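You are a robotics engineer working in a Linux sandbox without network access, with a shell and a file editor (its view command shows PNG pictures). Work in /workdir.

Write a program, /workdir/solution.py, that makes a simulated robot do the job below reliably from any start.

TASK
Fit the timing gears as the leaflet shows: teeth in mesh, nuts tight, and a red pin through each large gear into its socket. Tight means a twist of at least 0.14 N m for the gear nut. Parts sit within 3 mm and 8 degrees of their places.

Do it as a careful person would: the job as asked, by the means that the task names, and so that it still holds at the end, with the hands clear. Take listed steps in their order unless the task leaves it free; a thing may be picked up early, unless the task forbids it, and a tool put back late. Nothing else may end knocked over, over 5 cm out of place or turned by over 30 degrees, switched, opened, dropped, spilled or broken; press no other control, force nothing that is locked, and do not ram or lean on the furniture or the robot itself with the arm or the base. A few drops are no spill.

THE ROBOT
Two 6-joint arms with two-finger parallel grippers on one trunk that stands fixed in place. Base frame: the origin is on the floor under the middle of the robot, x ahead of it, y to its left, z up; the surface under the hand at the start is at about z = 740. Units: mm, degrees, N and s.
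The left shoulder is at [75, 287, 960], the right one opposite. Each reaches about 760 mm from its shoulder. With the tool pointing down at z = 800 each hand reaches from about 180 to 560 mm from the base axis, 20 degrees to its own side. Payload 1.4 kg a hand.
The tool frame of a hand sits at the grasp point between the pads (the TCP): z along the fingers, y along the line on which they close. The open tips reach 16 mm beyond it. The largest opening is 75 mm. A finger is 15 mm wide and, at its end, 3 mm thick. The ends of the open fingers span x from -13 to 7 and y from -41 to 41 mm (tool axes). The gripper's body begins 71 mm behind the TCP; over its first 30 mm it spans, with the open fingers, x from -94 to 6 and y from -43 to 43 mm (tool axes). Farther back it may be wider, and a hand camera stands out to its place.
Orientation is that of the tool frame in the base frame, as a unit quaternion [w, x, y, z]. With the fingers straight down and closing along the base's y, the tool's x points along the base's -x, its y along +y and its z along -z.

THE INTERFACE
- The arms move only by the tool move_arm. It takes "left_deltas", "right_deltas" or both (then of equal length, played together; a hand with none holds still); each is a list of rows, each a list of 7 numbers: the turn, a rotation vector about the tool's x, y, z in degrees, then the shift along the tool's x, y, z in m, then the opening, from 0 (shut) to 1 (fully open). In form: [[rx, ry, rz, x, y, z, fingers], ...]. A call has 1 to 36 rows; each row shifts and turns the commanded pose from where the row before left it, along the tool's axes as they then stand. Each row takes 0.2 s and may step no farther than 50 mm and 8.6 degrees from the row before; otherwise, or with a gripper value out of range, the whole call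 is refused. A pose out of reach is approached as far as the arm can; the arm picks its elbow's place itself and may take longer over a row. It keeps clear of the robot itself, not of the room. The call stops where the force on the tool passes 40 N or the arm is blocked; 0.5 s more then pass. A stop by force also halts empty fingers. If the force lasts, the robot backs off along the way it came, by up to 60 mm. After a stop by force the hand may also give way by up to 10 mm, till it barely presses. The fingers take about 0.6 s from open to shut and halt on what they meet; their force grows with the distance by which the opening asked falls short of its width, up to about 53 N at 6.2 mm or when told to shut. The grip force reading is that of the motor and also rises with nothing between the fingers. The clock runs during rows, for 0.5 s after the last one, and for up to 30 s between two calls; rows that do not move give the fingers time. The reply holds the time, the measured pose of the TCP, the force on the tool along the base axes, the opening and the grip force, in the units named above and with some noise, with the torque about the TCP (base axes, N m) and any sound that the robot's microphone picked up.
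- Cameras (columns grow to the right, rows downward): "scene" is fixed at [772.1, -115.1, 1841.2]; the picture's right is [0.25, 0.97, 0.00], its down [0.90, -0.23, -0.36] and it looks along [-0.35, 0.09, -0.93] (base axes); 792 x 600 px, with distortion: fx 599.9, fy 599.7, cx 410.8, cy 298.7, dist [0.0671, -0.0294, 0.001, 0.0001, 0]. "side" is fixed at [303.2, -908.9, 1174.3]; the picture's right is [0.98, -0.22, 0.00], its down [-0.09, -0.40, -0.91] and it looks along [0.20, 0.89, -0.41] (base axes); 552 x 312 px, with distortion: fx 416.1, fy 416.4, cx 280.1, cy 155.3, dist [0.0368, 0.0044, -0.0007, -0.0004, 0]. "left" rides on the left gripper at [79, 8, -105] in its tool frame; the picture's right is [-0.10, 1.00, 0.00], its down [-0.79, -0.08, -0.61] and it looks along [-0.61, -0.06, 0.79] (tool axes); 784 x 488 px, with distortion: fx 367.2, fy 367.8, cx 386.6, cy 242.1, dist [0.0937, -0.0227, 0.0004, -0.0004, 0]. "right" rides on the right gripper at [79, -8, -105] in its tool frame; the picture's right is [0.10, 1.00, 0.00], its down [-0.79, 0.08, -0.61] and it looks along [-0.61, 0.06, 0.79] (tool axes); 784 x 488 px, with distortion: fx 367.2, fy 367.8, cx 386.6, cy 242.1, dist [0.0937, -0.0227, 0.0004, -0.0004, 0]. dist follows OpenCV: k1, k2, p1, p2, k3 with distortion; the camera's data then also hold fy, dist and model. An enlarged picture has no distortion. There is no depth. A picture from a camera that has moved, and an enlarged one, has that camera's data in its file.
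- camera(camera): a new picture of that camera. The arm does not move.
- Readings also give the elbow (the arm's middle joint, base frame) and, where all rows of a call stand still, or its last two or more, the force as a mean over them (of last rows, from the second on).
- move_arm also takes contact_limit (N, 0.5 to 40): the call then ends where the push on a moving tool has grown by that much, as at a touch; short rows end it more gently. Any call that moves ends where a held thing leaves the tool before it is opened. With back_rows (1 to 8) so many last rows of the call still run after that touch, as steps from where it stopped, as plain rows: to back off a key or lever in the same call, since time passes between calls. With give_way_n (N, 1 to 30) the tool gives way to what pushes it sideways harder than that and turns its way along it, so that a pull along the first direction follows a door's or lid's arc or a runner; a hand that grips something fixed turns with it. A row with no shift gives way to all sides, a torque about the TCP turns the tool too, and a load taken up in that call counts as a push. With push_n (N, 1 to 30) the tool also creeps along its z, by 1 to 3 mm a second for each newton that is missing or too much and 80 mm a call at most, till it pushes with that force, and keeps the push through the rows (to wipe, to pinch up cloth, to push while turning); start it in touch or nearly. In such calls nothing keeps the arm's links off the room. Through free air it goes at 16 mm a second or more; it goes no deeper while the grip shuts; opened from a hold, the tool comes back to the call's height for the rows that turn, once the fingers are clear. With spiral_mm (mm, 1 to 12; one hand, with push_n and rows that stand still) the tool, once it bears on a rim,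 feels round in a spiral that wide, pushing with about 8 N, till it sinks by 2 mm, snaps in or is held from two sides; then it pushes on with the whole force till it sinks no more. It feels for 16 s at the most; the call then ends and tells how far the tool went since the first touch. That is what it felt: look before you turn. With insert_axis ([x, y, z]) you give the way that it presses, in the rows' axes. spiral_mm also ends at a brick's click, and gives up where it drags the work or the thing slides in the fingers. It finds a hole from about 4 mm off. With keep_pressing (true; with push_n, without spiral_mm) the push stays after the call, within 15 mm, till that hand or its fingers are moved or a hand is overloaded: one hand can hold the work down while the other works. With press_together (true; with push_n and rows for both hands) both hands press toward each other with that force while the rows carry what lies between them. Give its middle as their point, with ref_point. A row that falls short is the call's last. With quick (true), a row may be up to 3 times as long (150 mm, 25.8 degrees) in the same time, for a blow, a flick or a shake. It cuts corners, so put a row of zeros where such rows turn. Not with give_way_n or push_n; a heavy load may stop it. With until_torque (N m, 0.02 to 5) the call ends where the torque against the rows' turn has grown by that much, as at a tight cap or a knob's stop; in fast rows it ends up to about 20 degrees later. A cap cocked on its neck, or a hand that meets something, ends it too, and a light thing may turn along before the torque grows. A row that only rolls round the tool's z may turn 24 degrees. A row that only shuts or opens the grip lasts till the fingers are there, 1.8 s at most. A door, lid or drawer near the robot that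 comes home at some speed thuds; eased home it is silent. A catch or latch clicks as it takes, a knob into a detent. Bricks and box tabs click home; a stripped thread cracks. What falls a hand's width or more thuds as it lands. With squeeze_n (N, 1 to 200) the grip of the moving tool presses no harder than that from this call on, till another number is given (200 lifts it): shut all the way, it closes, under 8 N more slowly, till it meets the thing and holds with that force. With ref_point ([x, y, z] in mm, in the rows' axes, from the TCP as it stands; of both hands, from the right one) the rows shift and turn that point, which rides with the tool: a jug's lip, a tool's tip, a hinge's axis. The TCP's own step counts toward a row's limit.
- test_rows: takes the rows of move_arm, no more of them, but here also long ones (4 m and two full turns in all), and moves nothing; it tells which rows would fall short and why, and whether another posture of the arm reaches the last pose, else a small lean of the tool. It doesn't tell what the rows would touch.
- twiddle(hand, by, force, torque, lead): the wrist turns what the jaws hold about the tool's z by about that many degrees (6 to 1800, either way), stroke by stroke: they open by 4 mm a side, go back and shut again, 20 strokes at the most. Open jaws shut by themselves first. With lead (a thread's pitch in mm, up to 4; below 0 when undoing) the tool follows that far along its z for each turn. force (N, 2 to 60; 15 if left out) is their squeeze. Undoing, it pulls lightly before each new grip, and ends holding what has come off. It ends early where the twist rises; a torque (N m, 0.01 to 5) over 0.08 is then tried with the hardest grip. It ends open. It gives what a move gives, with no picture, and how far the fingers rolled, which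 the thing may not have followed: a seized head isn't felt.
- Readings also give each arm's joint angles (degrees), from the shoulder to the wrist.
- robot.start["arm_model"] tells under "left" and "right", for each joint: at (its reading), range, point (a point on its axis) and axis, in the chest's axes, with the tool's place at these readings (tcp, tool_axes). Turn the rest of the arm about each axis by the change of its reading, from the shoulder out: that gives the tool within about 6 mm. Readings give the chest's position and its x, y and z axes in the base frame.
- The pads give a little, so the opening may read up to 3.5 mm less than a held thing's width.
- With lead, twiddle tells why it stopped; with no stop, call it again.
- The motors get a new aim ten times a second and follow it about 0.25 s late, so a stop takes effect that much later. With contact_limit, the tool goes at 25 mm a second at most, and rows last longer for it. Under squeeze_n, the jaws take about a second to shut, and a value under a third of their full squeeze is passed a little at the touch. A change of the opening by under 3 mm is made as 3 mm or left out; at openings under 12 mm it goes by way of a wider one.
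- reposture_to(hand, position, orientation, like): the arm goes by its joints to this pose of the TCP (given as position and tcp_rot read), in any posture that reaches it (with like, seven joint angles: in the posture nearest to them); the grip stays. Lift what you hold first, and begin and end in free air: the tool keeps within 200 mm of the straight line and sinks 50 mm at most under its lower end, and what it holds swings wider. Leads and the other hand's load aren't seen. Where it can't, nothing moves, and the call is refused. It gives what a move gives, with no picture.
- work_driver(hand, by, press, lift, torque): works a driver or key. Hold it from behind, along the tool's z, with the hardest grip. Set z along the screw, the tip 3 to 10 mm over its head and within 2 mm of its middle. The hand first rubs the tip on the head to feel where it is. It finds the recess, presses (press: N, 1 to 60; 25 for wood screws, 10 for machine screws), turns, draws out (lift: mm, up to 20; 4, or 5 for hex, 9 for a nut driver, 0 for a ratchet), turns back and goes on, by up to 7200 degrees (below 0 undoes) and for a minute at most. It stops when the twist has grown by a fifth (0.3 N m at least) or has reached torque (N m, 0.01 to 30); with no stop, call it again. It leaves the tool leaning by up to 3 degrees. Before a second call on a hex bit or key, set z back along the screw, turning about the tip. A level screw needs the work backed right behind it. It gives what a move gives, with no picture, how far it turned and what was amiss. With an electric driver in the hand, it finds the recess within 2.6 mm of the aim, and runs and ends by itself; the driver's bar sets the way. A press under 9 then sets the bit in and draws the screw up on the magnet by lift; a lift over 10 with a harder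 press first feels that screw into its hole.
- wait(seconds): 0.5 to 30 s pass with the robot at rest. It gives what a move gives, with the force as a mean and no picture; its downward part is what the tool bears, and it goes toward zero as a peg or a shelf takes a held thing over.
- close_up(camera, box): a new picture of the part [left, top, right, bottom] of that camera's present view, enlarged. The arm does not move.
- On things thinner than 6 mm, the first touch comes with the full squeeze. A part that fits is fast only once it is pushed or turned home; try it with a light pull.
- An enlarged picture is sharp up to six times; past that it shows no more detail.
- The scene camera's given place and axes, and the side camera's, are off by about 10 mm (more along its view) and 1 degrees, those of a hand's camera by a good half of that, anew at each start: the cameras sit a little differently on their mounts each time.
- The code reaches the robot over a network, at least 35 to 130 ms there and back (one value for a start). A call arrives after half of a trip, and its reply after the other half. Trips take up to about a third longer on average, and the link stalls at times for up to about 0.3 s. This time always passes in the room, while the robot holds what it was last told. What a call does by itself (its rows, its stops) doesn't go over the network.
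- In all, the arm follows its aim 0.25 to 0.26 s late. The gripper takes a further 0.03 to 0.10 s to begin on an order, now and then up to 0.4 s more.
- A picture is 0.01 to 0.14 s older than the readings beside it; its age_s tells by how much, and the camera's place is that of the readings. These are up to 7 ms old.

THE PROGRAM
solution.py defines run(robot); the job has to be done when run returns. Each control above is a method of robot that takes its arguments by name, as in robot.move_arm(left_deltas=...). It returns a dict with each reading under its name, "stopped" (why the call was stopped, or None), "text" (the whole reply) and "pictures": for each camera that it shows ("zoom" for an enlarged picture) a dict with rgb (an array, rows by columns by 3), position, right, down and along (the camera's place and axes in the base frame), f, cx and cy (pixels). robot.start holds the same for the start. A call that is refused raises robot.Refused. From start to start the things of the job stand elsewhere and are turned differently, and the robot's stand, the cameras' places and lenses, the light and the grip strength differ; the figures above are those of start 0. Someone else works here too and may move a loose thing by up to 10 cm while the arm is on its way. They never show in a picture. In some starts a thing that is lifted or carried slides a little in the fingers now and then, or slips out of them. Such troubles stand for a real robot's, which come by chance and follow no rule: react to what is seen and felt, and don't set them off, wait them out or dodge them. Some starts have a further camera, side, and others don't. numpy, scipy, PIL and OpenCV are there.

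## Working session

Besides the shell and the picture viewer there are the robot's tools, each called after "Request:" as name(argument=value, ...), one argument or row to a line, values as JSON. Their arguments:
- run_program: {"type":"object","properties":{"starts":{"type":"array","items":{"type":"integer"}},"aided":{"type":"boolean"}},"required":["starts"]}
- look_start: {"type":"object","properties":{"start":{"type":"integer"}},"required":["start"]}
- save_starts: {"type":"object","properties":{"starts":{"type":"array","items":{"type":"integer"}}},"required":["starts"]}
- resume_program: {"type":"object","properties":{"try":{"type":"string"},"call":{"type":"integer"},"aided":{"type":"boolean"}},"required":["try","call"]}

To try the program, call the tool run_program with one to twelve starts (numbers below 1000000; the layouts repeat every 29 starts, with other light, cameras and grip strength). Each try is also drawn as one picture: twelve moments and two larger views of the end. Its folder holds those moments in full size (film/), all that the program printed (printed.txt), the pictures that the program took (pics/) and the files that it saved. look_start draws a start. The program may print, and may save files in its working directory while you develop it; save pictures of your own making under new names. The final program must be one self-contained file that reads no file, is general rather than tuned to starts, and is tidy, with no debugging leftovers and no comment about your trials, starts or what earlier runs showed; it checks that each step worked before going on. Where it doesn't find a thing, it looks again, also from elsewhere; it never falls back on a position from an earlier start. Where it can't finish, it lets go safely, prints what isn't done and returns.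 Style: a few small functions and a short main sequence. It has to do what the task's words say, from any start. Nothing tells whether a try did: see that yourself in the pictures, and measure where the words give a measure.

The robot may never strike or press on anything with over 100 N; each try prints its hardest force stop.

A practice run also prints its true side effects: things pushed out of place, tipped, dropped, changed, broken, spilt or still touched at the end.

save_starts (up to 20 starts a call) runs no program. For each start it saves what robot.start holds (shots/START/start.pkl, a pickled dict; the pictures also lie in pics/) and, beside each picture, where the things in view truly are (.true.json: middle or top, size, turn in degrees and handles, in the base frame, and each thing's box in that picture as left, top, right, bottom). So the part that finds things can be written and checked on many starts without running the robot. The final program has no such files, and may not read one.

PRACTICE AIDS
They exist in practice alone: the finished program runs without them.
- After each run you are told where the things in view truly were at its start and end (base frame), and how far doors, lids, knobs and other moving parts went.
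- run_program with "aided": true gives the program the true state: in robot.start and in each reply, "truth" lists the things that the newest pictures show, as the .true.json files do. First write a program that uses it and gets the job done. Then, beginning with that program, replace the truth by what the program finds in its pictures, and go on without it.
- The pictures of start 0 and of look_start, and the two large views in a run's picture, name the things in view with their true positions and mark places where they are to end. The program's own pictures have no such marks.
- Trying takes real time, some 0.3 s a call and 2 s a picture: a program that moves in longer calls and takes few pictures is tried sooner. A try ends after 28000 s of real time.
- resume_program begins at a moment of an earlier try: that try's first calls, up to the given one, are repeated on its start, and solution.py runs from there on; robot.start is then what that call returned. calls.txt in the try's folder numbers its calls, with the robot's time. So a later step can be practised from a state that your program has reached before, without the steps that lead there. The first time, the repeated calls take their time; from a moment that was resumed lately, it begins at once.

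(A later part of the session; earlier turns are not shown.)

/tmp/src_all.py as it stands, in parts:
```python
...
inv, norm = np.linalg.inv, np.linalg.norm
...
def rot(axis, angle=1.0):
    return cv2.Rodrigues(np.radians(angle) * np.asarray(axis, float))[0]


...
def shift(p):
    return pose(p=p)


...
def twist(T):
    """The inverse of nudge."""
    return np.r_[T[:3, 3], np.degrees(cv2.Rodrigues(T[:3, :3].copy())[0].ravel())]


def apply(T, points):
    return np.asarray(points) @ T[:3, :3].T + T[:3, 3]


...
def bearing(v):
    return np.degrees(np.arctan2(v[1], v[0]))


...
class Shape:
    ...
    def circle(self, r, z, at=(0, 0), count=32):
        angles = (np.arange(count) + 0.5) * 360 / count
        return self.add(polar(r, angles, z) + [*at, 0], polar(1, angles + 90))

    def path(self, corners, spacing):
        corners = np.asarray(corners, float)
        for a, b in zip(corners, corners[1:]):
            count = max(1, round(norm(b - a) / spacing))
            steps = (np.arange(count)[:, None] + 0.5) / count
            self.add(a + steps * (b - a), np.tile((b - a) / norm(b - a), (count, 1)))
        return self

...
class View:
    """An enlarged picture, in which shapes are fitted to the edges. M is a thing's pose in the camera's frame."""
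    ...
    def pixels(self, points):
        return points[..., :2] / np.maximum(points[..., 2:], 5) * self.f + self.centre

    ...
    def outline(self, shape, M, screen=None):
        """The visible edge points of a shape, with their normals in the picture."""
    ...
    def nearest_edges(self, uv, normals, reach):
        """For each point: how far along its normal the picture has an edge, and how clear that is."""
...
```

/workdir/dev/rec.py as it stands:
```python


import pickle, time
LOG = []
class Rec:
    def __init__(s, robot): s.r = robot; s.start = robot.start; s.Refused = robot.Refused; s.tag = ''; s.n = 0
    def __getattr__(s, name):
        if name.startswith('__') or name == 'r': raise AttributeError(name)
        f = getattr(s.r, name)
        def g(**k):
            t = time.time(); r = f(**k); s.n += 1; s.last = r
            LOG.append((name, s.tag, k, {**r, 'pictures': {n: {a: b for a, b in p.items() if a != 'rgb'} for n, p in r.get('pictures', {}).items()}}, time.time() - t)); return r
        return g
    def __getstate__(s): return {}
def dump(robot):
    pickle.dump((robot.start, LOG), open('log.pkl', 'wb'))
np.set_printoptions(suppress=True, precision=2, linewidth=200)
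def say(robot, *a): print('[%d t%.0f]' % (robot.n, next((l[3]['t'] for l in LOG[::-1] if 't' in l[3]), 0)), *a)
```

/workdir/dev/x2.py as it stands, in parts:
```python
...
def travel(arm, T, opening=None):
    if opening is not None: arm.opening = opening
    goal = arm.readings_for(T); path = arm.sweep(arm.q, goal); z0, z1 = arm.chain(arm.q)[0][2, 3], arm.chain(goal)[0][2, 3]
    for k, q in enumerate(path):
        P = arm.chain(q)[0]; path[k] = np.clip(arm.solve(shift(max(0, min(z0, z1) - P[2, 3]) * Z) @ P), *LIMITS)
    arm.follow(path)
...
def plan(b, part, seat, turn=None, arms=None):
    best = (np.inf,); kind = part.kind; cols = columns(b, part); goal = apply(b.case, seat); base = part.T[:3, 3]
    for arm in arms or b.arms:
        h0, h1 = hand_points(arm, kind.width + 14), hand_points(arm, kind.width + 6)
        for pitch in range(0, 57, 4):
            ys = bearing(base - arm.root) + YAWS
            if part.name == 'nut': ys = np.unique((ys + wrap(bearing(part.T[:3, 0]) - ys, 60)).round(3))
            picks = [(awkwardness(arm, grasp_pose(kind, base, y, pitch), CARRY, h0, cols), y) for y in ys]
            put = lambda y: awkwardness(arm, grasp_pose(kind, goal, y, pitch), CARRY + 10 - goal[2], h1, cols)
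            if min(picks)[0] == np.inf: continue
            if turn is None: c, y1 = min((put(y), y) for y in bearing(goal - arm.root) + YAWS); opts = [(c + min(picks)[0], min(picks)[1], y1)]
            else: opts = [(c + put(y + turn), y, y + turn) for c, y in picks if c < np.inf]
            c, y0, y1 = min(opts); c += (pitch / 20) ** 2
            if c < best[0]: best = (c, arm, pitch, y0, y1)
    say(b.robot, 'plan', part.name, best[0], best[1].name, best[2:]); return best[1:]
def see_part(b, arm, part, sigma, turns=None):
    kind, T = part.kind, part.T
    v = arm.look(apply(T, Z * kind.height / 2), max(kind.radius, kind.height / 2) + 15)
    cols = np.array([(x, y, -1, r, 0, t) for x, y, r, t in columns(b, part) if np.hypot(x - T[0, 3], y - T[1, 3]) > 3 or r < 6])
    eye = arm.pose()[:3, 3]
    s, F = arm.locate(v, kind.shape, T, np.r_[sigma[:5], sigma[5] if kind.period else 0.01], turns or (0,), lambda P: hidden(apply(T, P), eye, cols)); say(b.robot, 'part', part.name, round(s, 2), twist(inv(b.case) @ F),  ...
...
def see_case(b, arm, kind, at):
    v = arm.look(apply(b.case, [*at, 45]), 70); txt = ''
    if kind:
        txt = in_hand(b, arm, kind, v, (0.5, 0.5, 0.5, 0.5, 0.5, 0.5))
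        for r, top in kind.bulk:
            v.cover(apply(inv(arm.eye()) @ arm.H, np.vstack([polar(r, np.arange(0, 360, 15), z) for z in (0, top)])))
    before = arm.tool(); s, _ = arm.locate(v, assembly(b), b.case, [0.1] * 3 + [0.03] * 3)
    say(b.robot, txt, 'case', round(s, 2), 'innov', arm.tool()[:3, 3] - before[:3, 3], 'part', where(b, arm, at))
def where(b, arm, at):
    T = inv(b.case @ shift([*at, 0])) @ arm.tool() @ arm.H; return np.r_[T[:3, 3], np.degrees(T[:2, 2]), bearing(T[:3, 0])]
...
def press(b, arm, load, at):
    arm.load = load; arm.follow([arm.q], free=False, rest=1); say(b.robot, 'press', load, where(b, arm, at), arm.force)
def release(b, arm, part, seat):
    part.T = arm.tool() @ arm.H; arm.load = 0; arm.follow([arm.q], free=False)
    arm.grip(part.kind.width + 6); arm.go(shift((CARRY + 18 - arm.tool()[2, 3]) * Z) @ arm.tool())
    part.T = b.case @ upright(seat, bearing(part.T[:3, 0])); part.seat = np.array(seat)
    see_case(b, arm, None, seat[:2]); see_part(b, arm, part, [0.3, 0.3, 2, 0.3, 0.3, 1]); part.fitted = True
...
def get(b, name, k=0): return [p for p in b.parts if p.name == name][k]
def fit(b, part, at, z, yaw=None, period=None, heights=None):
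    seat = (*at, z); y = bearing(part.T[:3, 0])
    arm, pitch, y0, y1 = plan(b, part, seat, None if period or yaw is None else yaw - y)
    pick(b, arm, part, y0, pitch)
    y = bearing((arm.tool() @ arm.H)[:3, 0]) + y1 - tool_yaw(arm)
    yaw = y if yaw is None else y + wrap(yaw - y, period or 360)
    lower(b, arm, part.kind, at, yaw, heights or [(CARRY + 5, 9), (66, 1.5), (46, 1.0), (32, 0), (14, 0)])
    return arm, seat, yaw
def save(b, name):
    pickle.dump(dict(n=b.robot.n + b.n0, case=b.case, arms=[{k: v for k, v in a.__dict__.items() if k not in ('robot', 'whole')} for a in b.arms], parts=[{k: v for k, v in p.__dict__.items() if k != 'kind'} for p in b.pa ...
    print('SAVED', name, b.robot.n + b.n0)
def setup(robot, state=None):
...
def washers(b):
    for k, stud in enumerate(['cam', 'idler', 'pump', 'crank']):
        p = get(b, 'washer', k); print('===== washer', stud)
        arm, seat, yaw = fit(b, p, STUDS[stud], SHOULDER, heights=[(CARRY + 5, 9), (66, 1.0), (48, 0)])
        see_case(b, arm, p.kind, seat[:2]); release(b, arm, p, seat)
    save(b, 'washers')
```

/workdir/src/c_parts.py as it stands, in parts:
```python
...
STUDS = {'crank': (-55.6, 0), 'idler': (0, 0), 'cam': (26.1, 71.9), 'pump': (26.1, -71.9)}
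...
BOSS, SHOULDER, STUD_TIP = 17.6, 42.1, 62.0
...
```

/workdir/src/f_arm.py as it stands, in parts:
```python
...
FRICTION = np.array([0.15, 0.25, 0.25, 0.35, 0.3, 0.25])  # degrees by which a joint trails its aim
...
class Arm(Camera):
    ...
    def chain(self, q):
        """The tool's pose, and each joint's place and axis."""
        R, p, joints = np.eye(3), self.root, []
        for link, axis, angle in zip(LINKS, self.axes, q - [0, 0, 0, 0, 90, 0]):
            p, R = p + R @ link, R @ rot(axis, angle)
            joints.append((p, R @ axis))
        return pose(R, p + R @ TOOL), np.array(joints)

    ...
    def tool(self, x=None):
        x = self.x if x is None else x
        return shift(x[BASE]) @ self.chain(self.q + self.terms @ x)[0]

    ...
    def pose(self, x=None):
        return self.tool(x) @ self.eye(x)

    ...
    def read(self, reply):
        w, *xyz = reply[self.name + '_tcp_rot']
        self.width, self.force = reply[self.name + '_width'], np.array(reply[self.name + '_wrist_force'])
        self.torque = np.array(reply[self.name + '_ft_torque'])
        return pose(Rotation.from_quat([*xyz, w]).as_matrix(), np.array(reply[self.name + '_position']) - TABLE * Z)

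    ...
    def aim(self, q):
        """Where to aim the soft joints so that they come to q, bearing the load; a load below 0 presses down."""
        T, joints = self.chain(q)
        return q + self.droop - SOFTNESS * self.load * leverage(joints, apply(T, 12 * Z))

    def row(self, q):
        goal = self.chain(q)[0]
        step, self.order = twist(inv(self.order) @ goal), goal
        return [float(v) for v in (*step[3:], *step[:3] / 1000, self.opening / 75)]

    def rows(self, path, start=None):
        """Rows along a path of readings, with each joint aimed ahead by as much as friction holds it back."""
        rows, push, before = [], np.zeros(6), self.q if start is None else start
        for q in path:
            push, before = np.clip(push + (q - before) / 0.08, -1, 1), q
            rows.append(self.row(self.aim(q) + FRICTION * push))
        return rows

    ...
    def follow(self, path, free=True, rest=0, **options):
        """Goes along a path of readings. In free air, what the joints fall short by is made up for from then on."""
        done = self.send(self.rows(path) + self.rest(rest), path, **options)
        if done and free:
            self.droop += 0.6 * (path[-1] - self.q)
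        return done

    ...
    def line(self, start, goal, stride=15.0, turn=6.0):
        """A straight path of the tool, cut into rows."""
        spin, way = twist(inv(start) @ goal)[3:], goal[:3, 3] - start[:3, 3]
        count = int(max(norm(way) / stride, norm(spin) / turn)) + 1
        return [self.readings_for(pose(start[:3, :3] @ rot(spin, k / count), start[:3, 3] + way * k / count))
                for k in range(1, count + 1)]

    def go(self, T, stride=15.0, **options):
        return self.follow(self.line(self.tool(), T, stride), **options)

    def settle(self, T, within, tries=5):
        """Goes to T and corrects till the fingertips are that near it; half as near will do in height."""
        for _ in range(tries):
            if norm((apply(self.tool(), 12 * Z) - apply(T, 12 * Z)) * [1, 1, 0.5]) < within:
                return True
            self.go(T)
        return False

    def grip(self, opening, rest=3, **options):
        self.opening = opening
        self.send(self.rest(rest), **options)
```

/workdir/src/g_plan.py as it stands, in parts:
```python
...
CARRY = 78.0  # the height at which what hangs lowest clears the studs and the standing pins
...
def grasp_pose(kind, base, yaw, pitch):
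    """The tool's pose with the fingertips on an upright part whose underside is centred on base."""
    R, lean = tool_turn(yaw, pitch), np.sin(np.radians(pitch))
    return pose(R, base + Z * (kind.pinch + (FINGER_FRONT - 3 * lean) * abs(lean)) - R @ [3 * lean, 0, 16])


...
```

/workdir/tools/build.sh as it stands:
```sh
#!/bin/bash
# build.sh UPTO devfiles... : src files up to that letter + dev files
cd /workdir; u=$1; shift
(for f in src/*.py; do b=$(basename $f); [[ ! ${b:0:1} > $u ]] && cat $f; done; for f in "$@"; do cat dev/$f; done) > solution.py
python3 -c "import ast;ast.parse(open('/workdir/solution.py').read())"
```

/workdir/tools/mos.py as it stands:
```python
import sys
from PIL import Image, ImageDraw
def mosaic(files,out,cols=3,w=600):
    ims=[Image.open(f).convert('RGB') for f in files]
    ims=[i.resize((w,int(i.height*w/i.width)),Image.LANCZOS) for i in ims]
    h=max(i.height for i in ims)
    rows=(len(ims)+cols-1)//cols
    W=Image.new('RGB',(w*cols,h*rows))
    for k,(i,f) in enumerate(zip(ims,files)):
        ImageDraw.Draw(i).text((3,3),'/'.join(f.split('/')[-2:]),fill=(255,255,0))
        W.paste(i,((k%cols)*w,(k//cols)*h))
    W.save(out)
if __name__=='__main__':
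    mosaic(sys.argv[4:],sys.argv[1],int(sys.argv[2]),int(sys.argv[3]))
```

```bash
cd /workdir && sed -n 1,200p runs/010_start0/printed.txt | cut -c1-190 | grep -v "case 0.8. \[" | sed -n '1,2p;22,112p'; ls runs/010_start0
```

```text
/workdir/runs/010_start0 True
[2 t4] fingers 0.9628195494793149 [-5.56  1.29  2.17  0.45 -0.02 -0.03]
[34 t51] hand 0.91 [ 0.01  0.06 -0.11  0.02  0.03  0.  ] case 0.85 innov [0.37 0.52 0.04] part [ -1.69   2.47  83.2   -0.24  -0.1  165.65]
[36 t52] hand 0.85 [-0.05  0.   -0.09 -0.03 -0.04  0.  ] case 0.85 innov [ 0.35 -0.04  0.45] part [  1.53   0.16  65.77  -0.24   0.01 165.34]
[36 t52] z 66 part [  1.53   0.16  65.77  -0.24   0.01 165.34] F [-0.3 -0.1  0.4] None
[38 t54] hand 0.80 [ 0.01  0.01 -0.02 -0.01 -0.02  0.  ] case 0.84 innov [ 0.03 -0.02  0.08] part [  1.57   0.08  46.1   -0.27   0.02 165.34]
[43 t59] z 46 part [ -1.62   1.44  44.82   0.35  -0.35 165.67] F [-1.7  1.2  0.4] None
[44 t60] z 32 part [  1.27  -1.77  34.22  -0.25   0.44 165.33] F [-0.9  0.1  0. ] None
[45 t62] z 14 part [  1.8   -1.11  16.93  -0.29   0.18 165.36] F [0.6 0.1 0.4] None
[46 t63] press -2 [  2.45  -1.51  17.05  -0.4    0.25 165.39] [0.1 0.2 1.6]
[47 t63] hand 0.63 [-0.05 -0.03 -0.05 -0.07 -0.01 -0.  ] case 0.82 innov [-0.43  0.11 -0.37] part [  1.64  -0.95  16.11  -0.41   0.15 165.24]
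[51 t67]  case 0.84 innov [-0.05  0.05 -0.3 ] part [  0.56  -0.35  69.34  -0.34   0.08 165.23]
[52 t67] part bush 0.8 [  0.7   -0.39  16.44   0.04   0.04 165.24] was [  0.     0.    17.6    0.     0.   165.24]
===== cam 66.3
[52 t67] plan cam 3.6826942745509816 left (12, np.float64(-12.855925269171147), np.float64(-7.55592526917115))
[54 t70] part cam 0.97 [ 22.35 227.64   0.01   0.03  -0.02  60.47] was [ 21.1 227.9   0.    0.    0.   61. ]
[56 t72] part cam 0.94 [ 22.44 228.77  -0.     0.05  -0.06  60.59] was [ 22.35 227.64   0.01   0.03  -0.02  60.47]
[57 t74] down [ 0.09 -1.19  0.72]
[62 t78] gripped 29.0 53.0 [-1.75  0.44 -1.32] [-0.4 -0.7  0.4]
[63 t80] lifted [-0.64  0.13 -0.94] [-1.6 -0.7 -5.6] [ 0.02 -0.58  0.77 -0.91 -0.03  0.03] [ 0.    1.35  0.77 -0.04  0.11 -0.05]
[64 t80] hand 0.91 [ 0.26 -0.23  0.38 -0.01 -0.12  0.04] world [501.43 279.04  76.92   0.42   0.3   60.68]
[66 t82] hand 0.87 [-0.   -0.   -0.04  0.01  0.    0.  ] case 0.81 innov [-0.6  -1.89  0.96] part [-2.95 -4.57 84.48 -0.07  0.14 65.97]
[68 t84] hand 0.89 [-0.    0.02  0.02  0.    0.01  0.01] case 0.79 innov [0.37 0.69 0.42] part [ 3.06  2.35 66.71 -0.35  0.1  66.35]
[70 t86] z 66 part [-0.56 -0.06 66.67  0.11 -0.03 66.51] F [-3.5  1.2 -5. ] None
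[72 t87] hand 0.91 [-0.02 -0.06 -0.   -0.15 -0.03  0.02] case 0.77 innov [-0.29 -0.42  0.31] part [ 0.81 -1.04 47.42 -0.47  0.16 66.12]
[75 t90] z 46 part [-0.73 -0.18 44.89  0.24 -0.06 66.26] F [ 0.6  0.2 -5.1] None
[76 t92] z 32 part [ 0.66 -0.42 30.8  -0.03  0.11 66.35] F [ 0.  -0.9 -4.2] None
[77 t94] z 14 part [ 0.91 -0.56 17.37 -0.12  0.11 66.35] F [ 0.7 -0.2  0. ] None
[78 t94] press -2 [ 1.74 -1.03 18.23 -0.27  0.19 66.36] [-2.1  0.5  3.7]
[79 t94] hand 0.81 [-0.02 -0.01 -0.04  0.08  0.07  0.01] case 0.77 innov [-0.65  0.62 -0.64] part [ 0.75  0.21 17.37 -0.02  0.07 66.55]
[83 t98]  case 0.61 innov [-0.21  0.07 -0.29] part [ 1.83 -0.14 63.34 -0.03  0.05 66.58]
[84 t98] part cam 0.89 [26.56 72.13 17.36  0.03  0.04 66.6 ] was [26.1  71.9  17.6   0.    0.   66.55]
===== idler -152.70567393687062
[84 t98] plan idler 3.8111604865736615 left (16, np.float64(29.619439177694687), np.float64(-30.758641252552227))
[86 t103] part idler 0.88 [-24.86 476.46   0.14   0.02  -0.04 162.72] was [-25.9 473.9   0.    0.    0.  163. ]
[88 t104] part idler 0.88 [-25.17 477.33   0.25   0.04  -0.05 162.86] was [-24.86 476.46   0.14   0.02  -0.04 162.72]
[89 t106] down [-0.75  1.45  1.27]
[91 t108] gripped 32.8 53.1 [ 0.08 -0.51 -0.34] [-1.6 -0.5 -0.1]
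[92 t110] lifted [-2.45 -1.06 -0.98] [-0.9 -0.7 -3.4] [ 0.01  0.06 -0.41 -0.23 -0.12 -0.17] [ 0.    0.93  0.56  0.06  0.05 -0.01]
[93 t110] hand 0.89 [-0.47  0.1   0.99 -0.05  0.01 -0.08] world [452.24 525.96  77.71   0.63   0.2  162.91]
[95 t114] hand 0.89 [-0.02  0.02 -0.06  0.02 -0.04  0.02] case 0.77 innov [-0.1  -0.85 -0.22] part [-3.16 -1.84 82.97 -0.09  0.25 97.11]
[97 t115] hand 0.89 [ 0.    0.   -0.02  0.01  0.02 -0.  ] case 0.78 innov [ 0.58  0.64 -0.02] part [ 0.77  2.69 64.2   0.16 -0.36 98.  ]
[98 t116] z 66 part [ 1.12 -0.55 64.97  0.07 -0.01 97.87] F [-1.4  1.3 -3.8] None
[100 t118] hand 0.90 [ 0.01  0.03  0.01  0.   -0.01  0.  ] case 0.76 innov [1.   0.74 0.36] part [ 2.24  0.55 50.99 -0.68  0.24 97.77]
[104 t121] z 46 part [ 0.26 -0.37 45.41 -0.07  0.05 97.64] F [-0.5  1.  -4.2] None
[105 t123] z 32 part [ 0.88 -0.69 38.36 -0.2   0.12 97.86] F [-2.9  1.  -0.4] None
[106 t125] z 14 part [ 1.13 -0.88 34.98 -0.36  0.27 97.7 ] F [-1.9  0.8  4.2] None
[107 t126] press -2 [ 1.76 -0.93 36.27 -0.44  0.23 97.72] [-0.3 -0.6  1.4]
[108 t126] hand 0.90 [ 0.02  0.04  0.01  0.15 -0.08  0.07] case 0.76 innov [-0.39 -0.13 -0.27] part [ 1.23 -0.69 35.73 -0.32  0.21 97.79]
[112 t130]  case 0.62 innov [ 0.25  0.02 -0.21] part [ 1.87 -1.08 66.   -0.46  0.32 97.78]
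[113 t130] part idler 0.15 [ 0.1  -0.15 23.29  0.09 -0.06 97.61] was [ 0.    0.   17.6   0.    0.   97.79]
===== pump -72.77229435107664
[113 t130] plan pump 4.643584059207864 right (24, np.float64(2.013674720918475), np.float64(44.241380369841835))
[116 t144] part pump 0.87 [ 118.53 -236.28   -0.07   -0.     -0.04 -115.07] was [ 111.1 -237.1    0.     0.     0.  -115. ]
[118 t145] part pump 0.87 [ 118.09 -235.33   -0.11    0.03   -0.09 -115.02] was [ 118.53 -236.28   -0.07   -0.     -0.04 -115.07]
[119 t147] down [-1.16  0.2   0.95]
[122 t150] gripped 29.5 53.2 [ 0.26 -0.15  0.12] [-1.5 -0.2 -0.5]
[123 t152] lifted [-5.97 -0.79 -7.84] [ 1.2  0.4 -5.4] [ 0.04 -0.62 -0.22 -1.    0.22 -0.14] [ 0.    1.67  0.94  0.25  0.17 -0.07]
[124 t152] hand 0.85 [ 0.06  0.58 -0.75  0.25 -0.04  0.18] world [ 592.47 -185.82   71.46   -1.4     0.57 -115.  ]
[126 t154] hand 0.85 [ 0.01 -0.04 -0.    0.   -0.    0.02] case 0.6 innov [-1.64  0.04 -1.73] part [ -3.32   3.4   81.06   0.75  -0.34 -72.32]
[128 t156] hand 0.84 [ 0.   -0.02  0.02 -0.02  0.    0.02] case 0.6 innov [ 0.57 -0.52  0.81] part [  0.28   0.37  71.42  -0.13  -0.25 -72.65]
[129 t157] z 66 part [ -0.26   0.19  68.29  -0.27  -0.16 -72.77] F [ 1.1 -0.7 -5. ] None
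[131 t158] hand 0.84 [ 0.01  0.01 -0.03  0.   -0.02 -0.03] case 0.5 innov [-0.35 -0.97  0.19] part [  0.05  -0.33  46.86  -0.13  -0.09 -72.81]
[131 t158] z 46 part [  0.05  -0.33  46.86  -0.13  -0.09 -72.81] F [ 2.8  1.1 -4.1] None
[132 t160] z 32 part [  0.33   0.41  31.93  -0.1   -0.07 -72.88] F [ 0.2  0.4 -4.1] None
[133 t162] z 14 part [  0.95   0.33  16.86  -0.11  -0.06 -72.81] F [-1.7 -1.  -2.3] None
[134 t163] press -2 [  2.06   0.64  16.71  -0.23  -0.07 -73.  ] [-1.4 -1.   1.2]
[135 t163] hand 0.73 [ 0.04 -0.1   0.04 -0.11 -0.08  0.08] case 0.45 innov [-1.27 -0.46  0.52] part [  0.5    0.11  17.57   0.07   0.08 -72.96]
[139 t167]  case 0.44 innov [0. 0. 0.] part [  8.69   3.65  63.68  -1.33  -0.39 -73.03]
[140 t167] part pump 0.81 [ 26.27 -71.86  17.56  -0.38  -0.   -72.93] was [ 26.1  -71.9   17.6    0.     0.   -72.96]
===== crank 482.4906591400527
[140 t167] plan crank 3.3751785910823044 left (12, np.float64(23.75625505678973), np.float64(-4.449074387848455))
[143 t178] part crank 0.89 [-135.31  377.45    0.09    0.02   -0.01   -1.01] was [-135.9  374.9    0.     0.     0.    -1. ]
[145 t179] part crank 0.85 [-135.36  378.09    0.13    0.03   -0.01   -1.02] was [-135.31  377.45    0.09    0.02   -0.01   -1.01]
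[146 t180] down [0.54 0.18 0.04]
[147 t182] gripped 29.0 52.8 [-0.12  0.11 -1.27] [-1.1 -0.4  2. ]
[148 t184] lifted [-0.27 -0.59 -2.81] [ 1.6  0.7 -2. ] [-0.06 -0.43 -0.21  0.34 -0.06 -0.39] [ 0.    0.23  0.17 -0.01 -0.   -0.  ]
[149 t184] hand 0.79 [ 0.3   0.42  0.57  0.01 -0.17  0.79] world [344.21 427.55  75.54  -0.16   0.11   0.12]
[151 t188] hand 0.74 [-0.01 -0.03 -0.05  0.04  0.04  0.04] case 0.77 innov [ 0.14 -0.18 -0.14] part [ -2.16   0.81  83.78   0.15  -0.08 -31.99]
[153 t189] hand 0.73 [-0.   -0.05  0.03 -0.04 -0.03  0.06] case 0.77 innov [-0.09  0.07  0.1 ] part [  0.99  -0.75  67.16  -0.29   0.16 -31.72]
[153 t189] z 66 part [  0.99  -0.75  67.16  -0.29   0.16 -31.72] F [-0.7  0.3 -0.4] None
[155 t191] hand 0.75 [ 0.01  0.01 -0.02  0.   -0.05 -0.01] case 0.69 innov [0.23 0.14 0.22] part [  0.63  -0.28  45.07  -0.12   0.03 -31.79]
[155 t191] z 46 part [  0.63  -0.28  45.07  -0.12   0.03 -31.79] F [ 1.1 -0.4 -0.9] None
[156 t192] z 32 part [  0.3   -0.23  32.34  -0.08   0.07 -31.75] F [-2.1  0.5 -0.8] None
[157 t194] z 14 part [  0.59  -0.42  17.36  -0.07   0.05 -31.83] F [-0.8  0.3  1.7] None
[158 t196] press -2 [  0.59  -0.62  17.4   -0.02   0.08 -31.84] [-2.6  0.6  2.1]
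[159 t196] hand 0.69 [ 0.02  0.01 -0.08  0.02  0.08  0.  ] case 0.6 innov [ 0.14  0.46 -0.14] part [  0.53  -0.04  17.27  -0.08  -0.06 -31.74]
[163 t200]  case 0.57 innov [ 0.09 -0.06 -0.08] part [ -0.3    0.71  65.98   0.27  -0.25 -31.76]
[164 t200] part crank 0.77 [-55.22   0.01  17.38  -0.06   0.01 -31.73] was [-55.6    0.    17.6    0.     0.   -31.74]
SAVED gears 164
===== washer cam
[164 t200] plan washer 12.785147090839995 left (36, np.float64(-49.00613676145581), np.float64(-1.7570972140475192))
[166 t202] part washer 0.63 [ -14.18 -218.66   11.97    0.      0.01  -90.  ] was [ -14.9 -216.1   12.     0.     0.   -90. ]
calls.txt
film
film.png
log.pkl
pics
printed.txt
solution.py
state_gears.pkl
```

```bash
cd /workdir && python3 - <<'E'
p='src/f_arm.py'; s=open(p).read()
s=s.replace("""    def row(self, q):
        goal = self.chain(q)[0]
        step, self.order = twist(inv(self.order) @ goal), goal
        return [float(v) for v in (*step[3:], *step[:3] / 1000, self.opening / 75)]
""","""    def order_to(self, q):
        \"\"\"The rows that bring the commanded pose to these joint angles.\"\"\"
        goal = self.chain(q)[0]
        step, self.order = twist(inv(self.order) @ goal), goal
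        count = int(max(norm(step[:3]) / 48, norm(step[3:]) / 8.4)) + 1
        ways = [rot(step[3:], -k / count) @ step[:3] / count / 1000 for k in range(count)]
        return [[float(v) for v in (*step[3:] / count, *way, self.opening / 75)] for way in ways]
""")
s=s.replace("rows.append(self.row(self.aim(q) + FRICTION * push))","rows += self.order_to(self.aim(q) + FRICTION * push)")
open(p,'w').write(s)
E
cat > dev/m1.py <<'E'
def regrip(b, arm, part, yaw, pitch):
    kind = part.kind; G = lambda: grasp_pose(kind, part.T[:3, 3], yaw, pitch)
    travel(arm, shift((CARRY + 5 - kind.pinch - part.T[2, 3]) * Z) @ G(), kind.width + 10)
    see_case(b, arm, None, (0, 0)); see_part(b, arm, part, [0.5, 0.5, 3, 1, 1, 2])
    arm.go(G(), 8); arm.settle(G(), 1.5); arm.grip(0, 4); arm.H = inv(arm.tool()) @ part.T
def run(robot):
    robot = Rec(robot)
    try:
        b = setup(robot, '/workdir/runs/010_start0/state_gears.pkl'); L, R = b.arms; p = get(b, 'idler'); p.T[2, 3] = 36.5; p.fitted = False
        regrip(b, L, p, -30, 12); at = (0, 0); see_case(b, L, p.kind, at)
        press(b, L, -3, at)
        for name, w in [('twist', Z * 5), ('rock x', X * 2), ('rock y', Y * 2)]:
            T = L.tool() @ L.H
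            for s in (1, -1, 0):
                L.follow(L.line(L.tool(), pose(rot(w, s) @ rot(Z, bearing(T[:3, 0])), [*apply(b.case, [0, 0, 0])[:2], (L.tool() @ L.H)[2, 3]]) @ inv(L.H), 5, 2), free=False); say(robot, name, s, where(b, L, at), L.force)
            see_case(b, L, p.kind, at)
        for f in (6, 10, 15, 20):
            press(b, L, -f, at)
        see_case(b, L, p.kind, at)
    finally:
        dump(robot)
E
tools/build.sh g rec.py x2.py m1.py; sed -n 163,166p runs/010_start0/calls.txt
```

```text
163 199.7 s close_up
164 199.9 s close_up
165 202.4 s move_arm
166 202.6 s close_up
```

Request:
resume_program(
  try="010_start0",
  call=164,
  aided=true,
)

```text
start 0: the program ran to its end; ended at 223 s after 25 calls; force stops 0; side effects: tg idler is still touched; picture: runs/011_start0/film.png
truly, at the start (base frame, mm): idler bush middle [323.0, 100.0, 752.0], turned 169.0 degrees; idler gear middle [454.0, 524.0, 752.0], turned 163.0 degrees; gear washer middle [465.0, -166.0, 754.0], turned -90.0 degrees; crank gear middle [344.0, 425.0, 752.0], turned -1.0 degrees; gear washer middle [465.0, -222.0, 754.0], turned -90.0 degrees; cam gear middle [501.0, 278.0, 752.0], turned 61.0 degrees; gear washer middle [465.0, -278.0, 754.0], turned -90.0 degrees; pump gear middle [591.0, -187.0, 752.0], turned -115.0 degrees; gear washer middle [465.0, -334.0, 754.0], turned -90.0 degrees; timing pin middle [699.0, -402.0, 766.0], turned -101.0 degrees; timing pin middle [396.0, -121.0, 766.0], turned 157.0 degrees; gear nut middle [359.0, -167.0, 746.0], turned 82.0 degrees; gear nut middle [407.0, -268.0, 746.0], turned 20.0 degrees; gear nut middle [703.0, -186.0, 746.0], turned 102.0 degrees; gear nut middle [425.0, -386.0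, 746.0], turned 141.0 degrees; timing case middle [475.0, 52.0, 771.0], turned -90.0 degrees
truly, at the end (base frame, mm): idler bush middle [480.0, 50.0, 770.0], turned 163.0 degrees; idler gear middle [480.0, 51.0, 770.0], turned 97.0 degrees; gear washer middle [465.0, -166.0, 754.0], turned -90.0 degrees; crank gear middle [424.0, 50.0, 770.0], turned -31.0 degrees; gear washer middle [465.0, -222.0, 754.0], turned -90.0 degrees; cam gear middle [507.0, 122.0, 770.0], turned 67.0 degrees; gear washer middle [465.0, -278.0, 754.0], turned -90.0 degrees; pump gear middle [507.0, -23.0, 770.0], turned -73.0 degrees; gear washer middle [465.0, -334.0, 754.0], turned -90.0 degrees; timing pin middle [699.0, -402.0, 766.0], turned -101.0 degrees; timing pin middle [396.0, -121.0, 766.0], turned 157.0 degrees; gear nut middle [359.0, -167.0, 746.0], turned 82.0 degrees; gear nut middle [407.0, -268.0, 746.0], turned 20.0 degrees; gear nut middle [703.0, -186.0, 746.0], turned 102.0 degrees; gear nut middle [425.0, -386.0, 746.0], turned 141.0 degrees; timing case middle [475.0, 52.0, 771.0], turned -90.0 degrees
[2 t201]  case 0.6 innov [ 0.26 -0.11  0.15] part [ -0.51   1.7   73.08  -0.45   0.13 -54.  ]
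[3 t201] part idler 0.86 [ 0.96 -0.55 35.91 -0.29  0.02 97.17] was [ 0.1  -0.15 36.5   0.09 -0.06 97.61]
[7 t206] hand 0.89 [-0.51 -0.    0.17  0.02  0.03 -0.06] case 0.71 innov [ 0.21  0.32 -0.32] part [ 0.83 -0.41 35.63 -0.14  0.21 97.16]
[8 t207] press -3 [ 1.13 -0.7  35.69 -0.09  0.21 97.09] [ 0.1 -0.3  3. ]
[9 t209] twist 1 [  0.9   -0.28  35.46  -0.24   0.04 101.85] [ 0.2 -0.8  1.9]
[10 t210] twist -1 [ 0.92 -0.4  35.04  0.1   0.13 92.11] [-4.1  1.1  2.2]
[11 t212] twist 0 [ 1.13 -0.1  35.54 -0.13 -0.03 96.81] [ 4.1 -1.8  2.9]
[12 t212] hand 0.89 [-0.06 -0.01 -0.02 -0.02  0.02  0.  ] case 0.73 innov [-0.3 -0.3 -0.1] part [ 0.6  -0.19 35.14 -0.26  0.06 96.66]
[13 t213] rock x 1 [ 0.55 -0.49 35.    0.25 -1.78 96.53] [-1.7  2.2  1.4]
[14 t214] rock x -1 [ 0.58 -1.16 34.57 -0.17  1.77 96.36] [ 0.9 -0.6  3.7]
[15 t215] rock x 0 [ 0.58 -0.55 34.08  0.09  0.4  96.58] [-1.1  1.7  1.8]
[16 t215] hand 0.89 [ 0.   -0.02 -0.02 -0.   -0.    0.01] case 0.74 innov [ 0.14 -0.07  0.31] part [ 0.63 -0.2  33.89 -0.01  0.45 96.57]
[17 t216] rock y 1 [ 0.36 -0.61 33.76  1.82 -0.21 96.5 ] [-2.   0.5  2.5]
[18 t217] rock y -1 [ 0.84 -1.11 33.39 -1.85  0.33 96.4 ] [ 2.5 -1.3  4.6]
[19 t218] rock y 0 [ 0.97 -1.04 33.17 -0.26  0.07 96.58] [-2.4  1.5  1.7]
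[20 t218] hand 0.88 [-0.   -0.   -0.01  0.02 -0.01  0.01] case 0.75 innov [0.05 0.13 0.1 ] part [ 1.1  -0.21 33.08 -0.37 -0.07 96.57]
[21 t220] press -6 [ 1.34 -0.33 33.24 -0.29 -0.21 96.6 ] [ 2.4 -0.9  6.2]
[22 t220] press -10 [ 1.34 -0.21 32.59 -0.08 -0.36 96.6 ] [-2.9  2.4 10. ]
[23 t222] press -15 [ 1.2   0.31 20.22  0.16 -0.64 96.53] [ 0.7 -0.1 10.2]
[24 t223] press -20 [ 0.87  0.43 17.32  0.63 -0.78 96.53] [-2.2  0.8 18.4]
[25 t223] hand 0.78 [-0.08 -0.03  0.17 -0.32  0.34  0.21] case 0.72 innov [-0.47 -0.45  0.42] part [ 0.02  0.47 17.28  0.25 -0.45 96.71]
```

```bash
cd /workdir && cat >> dev/rec.py <<'E'
import os
_fit = View.fit; _cnt = {}
def _fit_drawn(view, shape, M, spread, screen=None):
    out = _fit(view, shape, M, spread, screen)
    if os.path.basename(os.path.dirname(os.getcwd())) == 'runs':
        os.makedirs('ov', exist_ok=True); n = len(LOG); _cnt[n] = _cnt.get(n, 0) + 1
        im = ((view.rgb / 255.) ** 0.7 * 255).astype(np.uint8); im[view.covered > 0, 2] //= 2
        P, nr = view.outline(shape, out[1], screen)
        if len(P):
            uv = view.pixels(apply(out[1], P)); g, c = view.nearest_edges(uv, nr, 2)
            for u, ok in zip(uv, (abs(g) < 0.9) & (c > 0.5)): cv2.circle(im, tuple(int(a) for a in np.round(u * 16)), 18, (0, 255, 0) if ok else (255, 0, 255), -1, cv2.LINE_AA, 4)
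        cv2.putText(im, '%d %.2f' % (n, out[0]), (5, 25), 0, 0.8, (255, 255, 0), 2); cv2.imwrite('ov/%04d_%d.jpg' % (n, _cnt[n]), im[..., ::-1])
    return out
View.fit = _fit_drawn
E
python3 - <<'E'
p='/workdir/dev/x2.py'; s=open(p).read()
s=s.replace("goal = apply(b.case, seat); base","goal = apply(b.case, seat) + 5 * Z * (part.name == 'washer'); base")
s=s.replace("def save(b, name):","""def regrip(b, arm, part, yaw, pitch):
    kind = part.kind; G = lambda: grasp_pose(kind, part.T[:3, 3], yaw, pitch)
    travel(arm, shift((CARRY + 5 - kind.pinch - part.T[2, 3]) * Z) @ G(), kind.width + 10)
    see_case(b, arm, None, (0, 0)); see_part(b, arm, part, [0.5, 0.5, 3, 1, 1, 2])
    arm.go(G(), 8); arm.settle(G(), 1.5); arm.grip(0, 4); arm.H = inv(arm.tool()) @ part.T
def save(b, name):""")
open(p,'w').write(s)
E
cat > dev/m1.py <<'E'
def run(robot):
    robot = Rec(robot)
    try:
        b = setup(robot, '/workdir/runs/010_start0/state_gears.pkl'); L, R = b.arms; p = get(b, 'idler'); p.T[2, 3] = 36.5; p.fitted = False
        regrip(b, L, p, -30, 12); at = (0, 0); see_case(b, L, p.kind, at)
        for f in (10, 15, 20): press(b, L, -f, at)
        release(b, L, p, (0, 0, BOSS))
        washers(b)
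        p = get(b, 'nut', 1); print('===== nut')
        arm, seat, yaw = fit(b, p, STUDS['idler'], 46, heights=[(CARRY + 5, 9), (65, 0.8)])
        see_case(b, arm, p.kind, at); save(b, 'nut')
    finally:
        dump(robot)
E
tools/build.sh g rec.py x2.py m1.py
```

```text
(no output)
```

Request:
resume_program(
  try="010_start0",
  call=164,
  aided=true,
)

```text
start 0: the program ran to its end; ended at 342 s after 132 calls; force stops 0; side effects: tg nut1 is still touched; picture: runs/012_start0/film.png
truly, at the start (base frame, mm): idler bush middle [323.0, 100.0, 752.0], turned 169.0 degrees; idler gear middle [454.0, 524.0, 752.0], turned 163.0 degrees; gear washer middle [465.0, -166.0, 754.0], turned -90.0 degrees; crank gear middle [344.0, 425.0, 752.0], turned -1.0 degrees; gear washer middle [465.0, -222.0, 754.0], turned -90.0 degrees; cam gear middle [501.0, 278.0, 752.0], turned 61.0 degrees; gear washer middle [465.0, -278.0, 754.0], turned -90.0 degrees; pump gear middle [591.0, -187.0, 752.0], turned -115.0 degrees; gear washer middle [465.0, -334.0, 754.0], turned -90.0 degrees; timing pin middle [699.0, -402.0, 766.0], turned -101.0 degrees; timing pin middle [396.0, -121.0, 766.0], turned 157.0 degrees; gear nut middle [359.0, -167.0, 746.0], turned 82.0 degrees; gear nut middle [407.0, -268.0, 746.0], turned 20.0 degrees; gear nut middle [703.0, -186.0, 746.0], turned 102.0 degrees; gear nut middle [425.0, -386.0, 746.0], turned 141.0 degrees; timing case middle [475.0, 52.0, 771.0], turned -90.0 degrees
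truly, at the end (base frame, mm): idler bush middle [480.0, 50.0, 770.0], turned 164.0 degrees; idler gear middle [480.0, 51.0, 770.0], turned 97.0 degrees; gear washer middle [506.0, 122.0, 784.0], turned -63.0 degrees; crank gear middle [424.0, 50.0, 770.0], turned -32.0 degrees; gear washer middle [481.0, 50.0, 784.0], turned -52.0 degrees; cam gear middle [507.0, 122.0, 770.0], turned 67.0 degrees; gear washer middle [507.0, -23.0, 784.0], turned -51.0 degrees; pump gear middle [507.0, -23.0, 770.0], turned -73.0 degrees; gear washer middle [424.0, 49.0, 784.0], turned -41.0 degrees; timing pin middle [699.0, -402.0, 766.0], turned -101.0 degrees; timing pin middle [396.0, -121.0, 766.0], turned 157.0 degrees; gear nut middle [359.0, -167.0, 746.0], turned 82.0 degrees; gear nut middle [482.0, 50.0, 809.0], turned 70.0 degrees; gear nut middle [703.0, -186.0, 746.0], turned 102.0 degrees; gear nut middle [425.0, -386.0, 746.0], turned 141.0 degrees; timing case middle [475.0, 52.0, 771.0], turned -90.0 degrees
 11.76   -0.02    0.02  -90.  ] was [  -8.31 -389.03   11.85   -0.01    0.01  -90.  ]
[91 t300] down [-1.53 -0.78 -0.83]
[95 t304] gripped 26.5 52.8 [-1.29  0.92 -0.05] [-1.2  0.5  1.1]
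[96 t306] lifted [-0.14 -0.16 -0.57] [ 0.6 -0.6 -0.6] [ 0.09 -0.04 -0.01  0.02  0.01 -0.03] [ 0.    0.04  0.03  0.    0.01 -0.  ]
[97 t306] hand 0.56 [-1.15 -0.53 -1.46 -0.56 -0.21 -0.  ] world [ 471.85 -337.62   75.81   -0.63    0.44  -90.15]
[99 t309] hand 0.64 [ 0.02  0.06 -0.16 -0.25 -0.01 -0.  ] case 0.6 innov [ 0.94 -0.55 -1.23] part [ -2.85   3.11  84.75   0.34  -0.08 -40.99]
[101 t311] hand 0.65 [ 0.12 -0.02 -0.01  0.03  0.01  0.  ] case 0.6 innov [ 0.07 -0.27 -0.18] part [  0.43   1.08  66.24  -0.2   -0.12 -41.69]
[106 t316] z 66 part [  0.57   1.    66.41  -0.04  -0.18 -41.32] F [0.8 1.6 0.2] None
[107 t318] z 48 part [  1.     1.07  49.41  -0.43  -0.17 -41.6 ] F [-1.6 -2.2 -0.3] None
[108 t318] hand 0.48 [-0.03 -0.02 -0.1  -0.08 -0.03 -0.  ] case 0.66 innov [ 0.39  0.16 -0.21] part [  1.13   1.22  48.92  -0.29  -0.14 -41.72]
[112 t322]  case 0.53 innov [ 0.07 -0.27 -0.56] part [  0.63   0.55  77.94  -0.25  -0.2  -41.74]
[113 t322] part washer 0.56 [-55.29   0.22  40.87  -0.07   0.03 -41.72] was [-55.6    0.    42.1    0.     0.   -41.72]
SAVED washers 277
===== nut
[113 t322] plan nut 6.556724730892416 right (24, np.float64(-10.0), np.float64(39.82033147449198))
[115 t325] part nut 0.6 [ -70.4  -321.63    0.12   -0.02   -0.03   49.84] was [ -72.9 -318.1    0.     0.     0.    50. ]
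[117 t327] part nut 0.69 [ -69.97 -321.29    0.15   -0.03   -0.04   50.17] was [ -70.4  -321.63    0.12   -0.02   -0.03   49.84]
[118 t328] down [ 0.82 -1.28 -0.02]
[120 t331] gripped 16.0 53.6 [-1.63  0.3  -0.82] [-0.4 -1.1 -0.2]
[121 t333] lifted [-0.78 -0.03  1.46] [-0.4 -0.9  0.1] [ 0.23  0.14  0.19 -0.69  0.21  0.07] [ 0.    0.05  0.04  0.01  0.   -0.  ]
[122 t333] hand 0.80 [-1.67  1.97  0.99  0.26  0.5  -0.04] world [ 406.74 -271.2    80.82    0.18    0.63   50.17]
[124 t336] hand 0.89 [-0.04  0.02 -0.11  0.08  0.01 -0.  ] case 0.58 innov [ 0.56 -0.49 -0.7 ] part [ -3.12   3.53  84.51   0.02  -0.42 100.27]
[126 t337] hand 0.89 [-0.02 -0.05 -0.07  0.06  0.03 -0.  ] case 0.47 innov [-0.17  0.14 -0.3 ] part [  0.89   1.28  66.78  -0.4    0.04 100.15]
[131 t342] z 65 part [-1.04 -2.09 63.1   0.09  0.51 99.95] F [-0.6 -1.2  0. ] None
[132 t342] hand 0.84 [ 0.05 -0.06 -0.    0.11  0.06  0.01] case 0.49 innov [ 0.46 -0.36  0.23] part [-0.71 -2.04 63.66  0.23  0.53 99.82]
SAVED nut 296
```

```bash
cd /workdir/runs/012_start0/ov && python3 /workdir/tools/mos.py /workdir/pics/a.png 3 660 0117_1.jpg 0122_1.jpg 0132_2.jpg 0097_1.jpg 0113_1.jpg 0112_1.jpg
```

```text
(no output)
```

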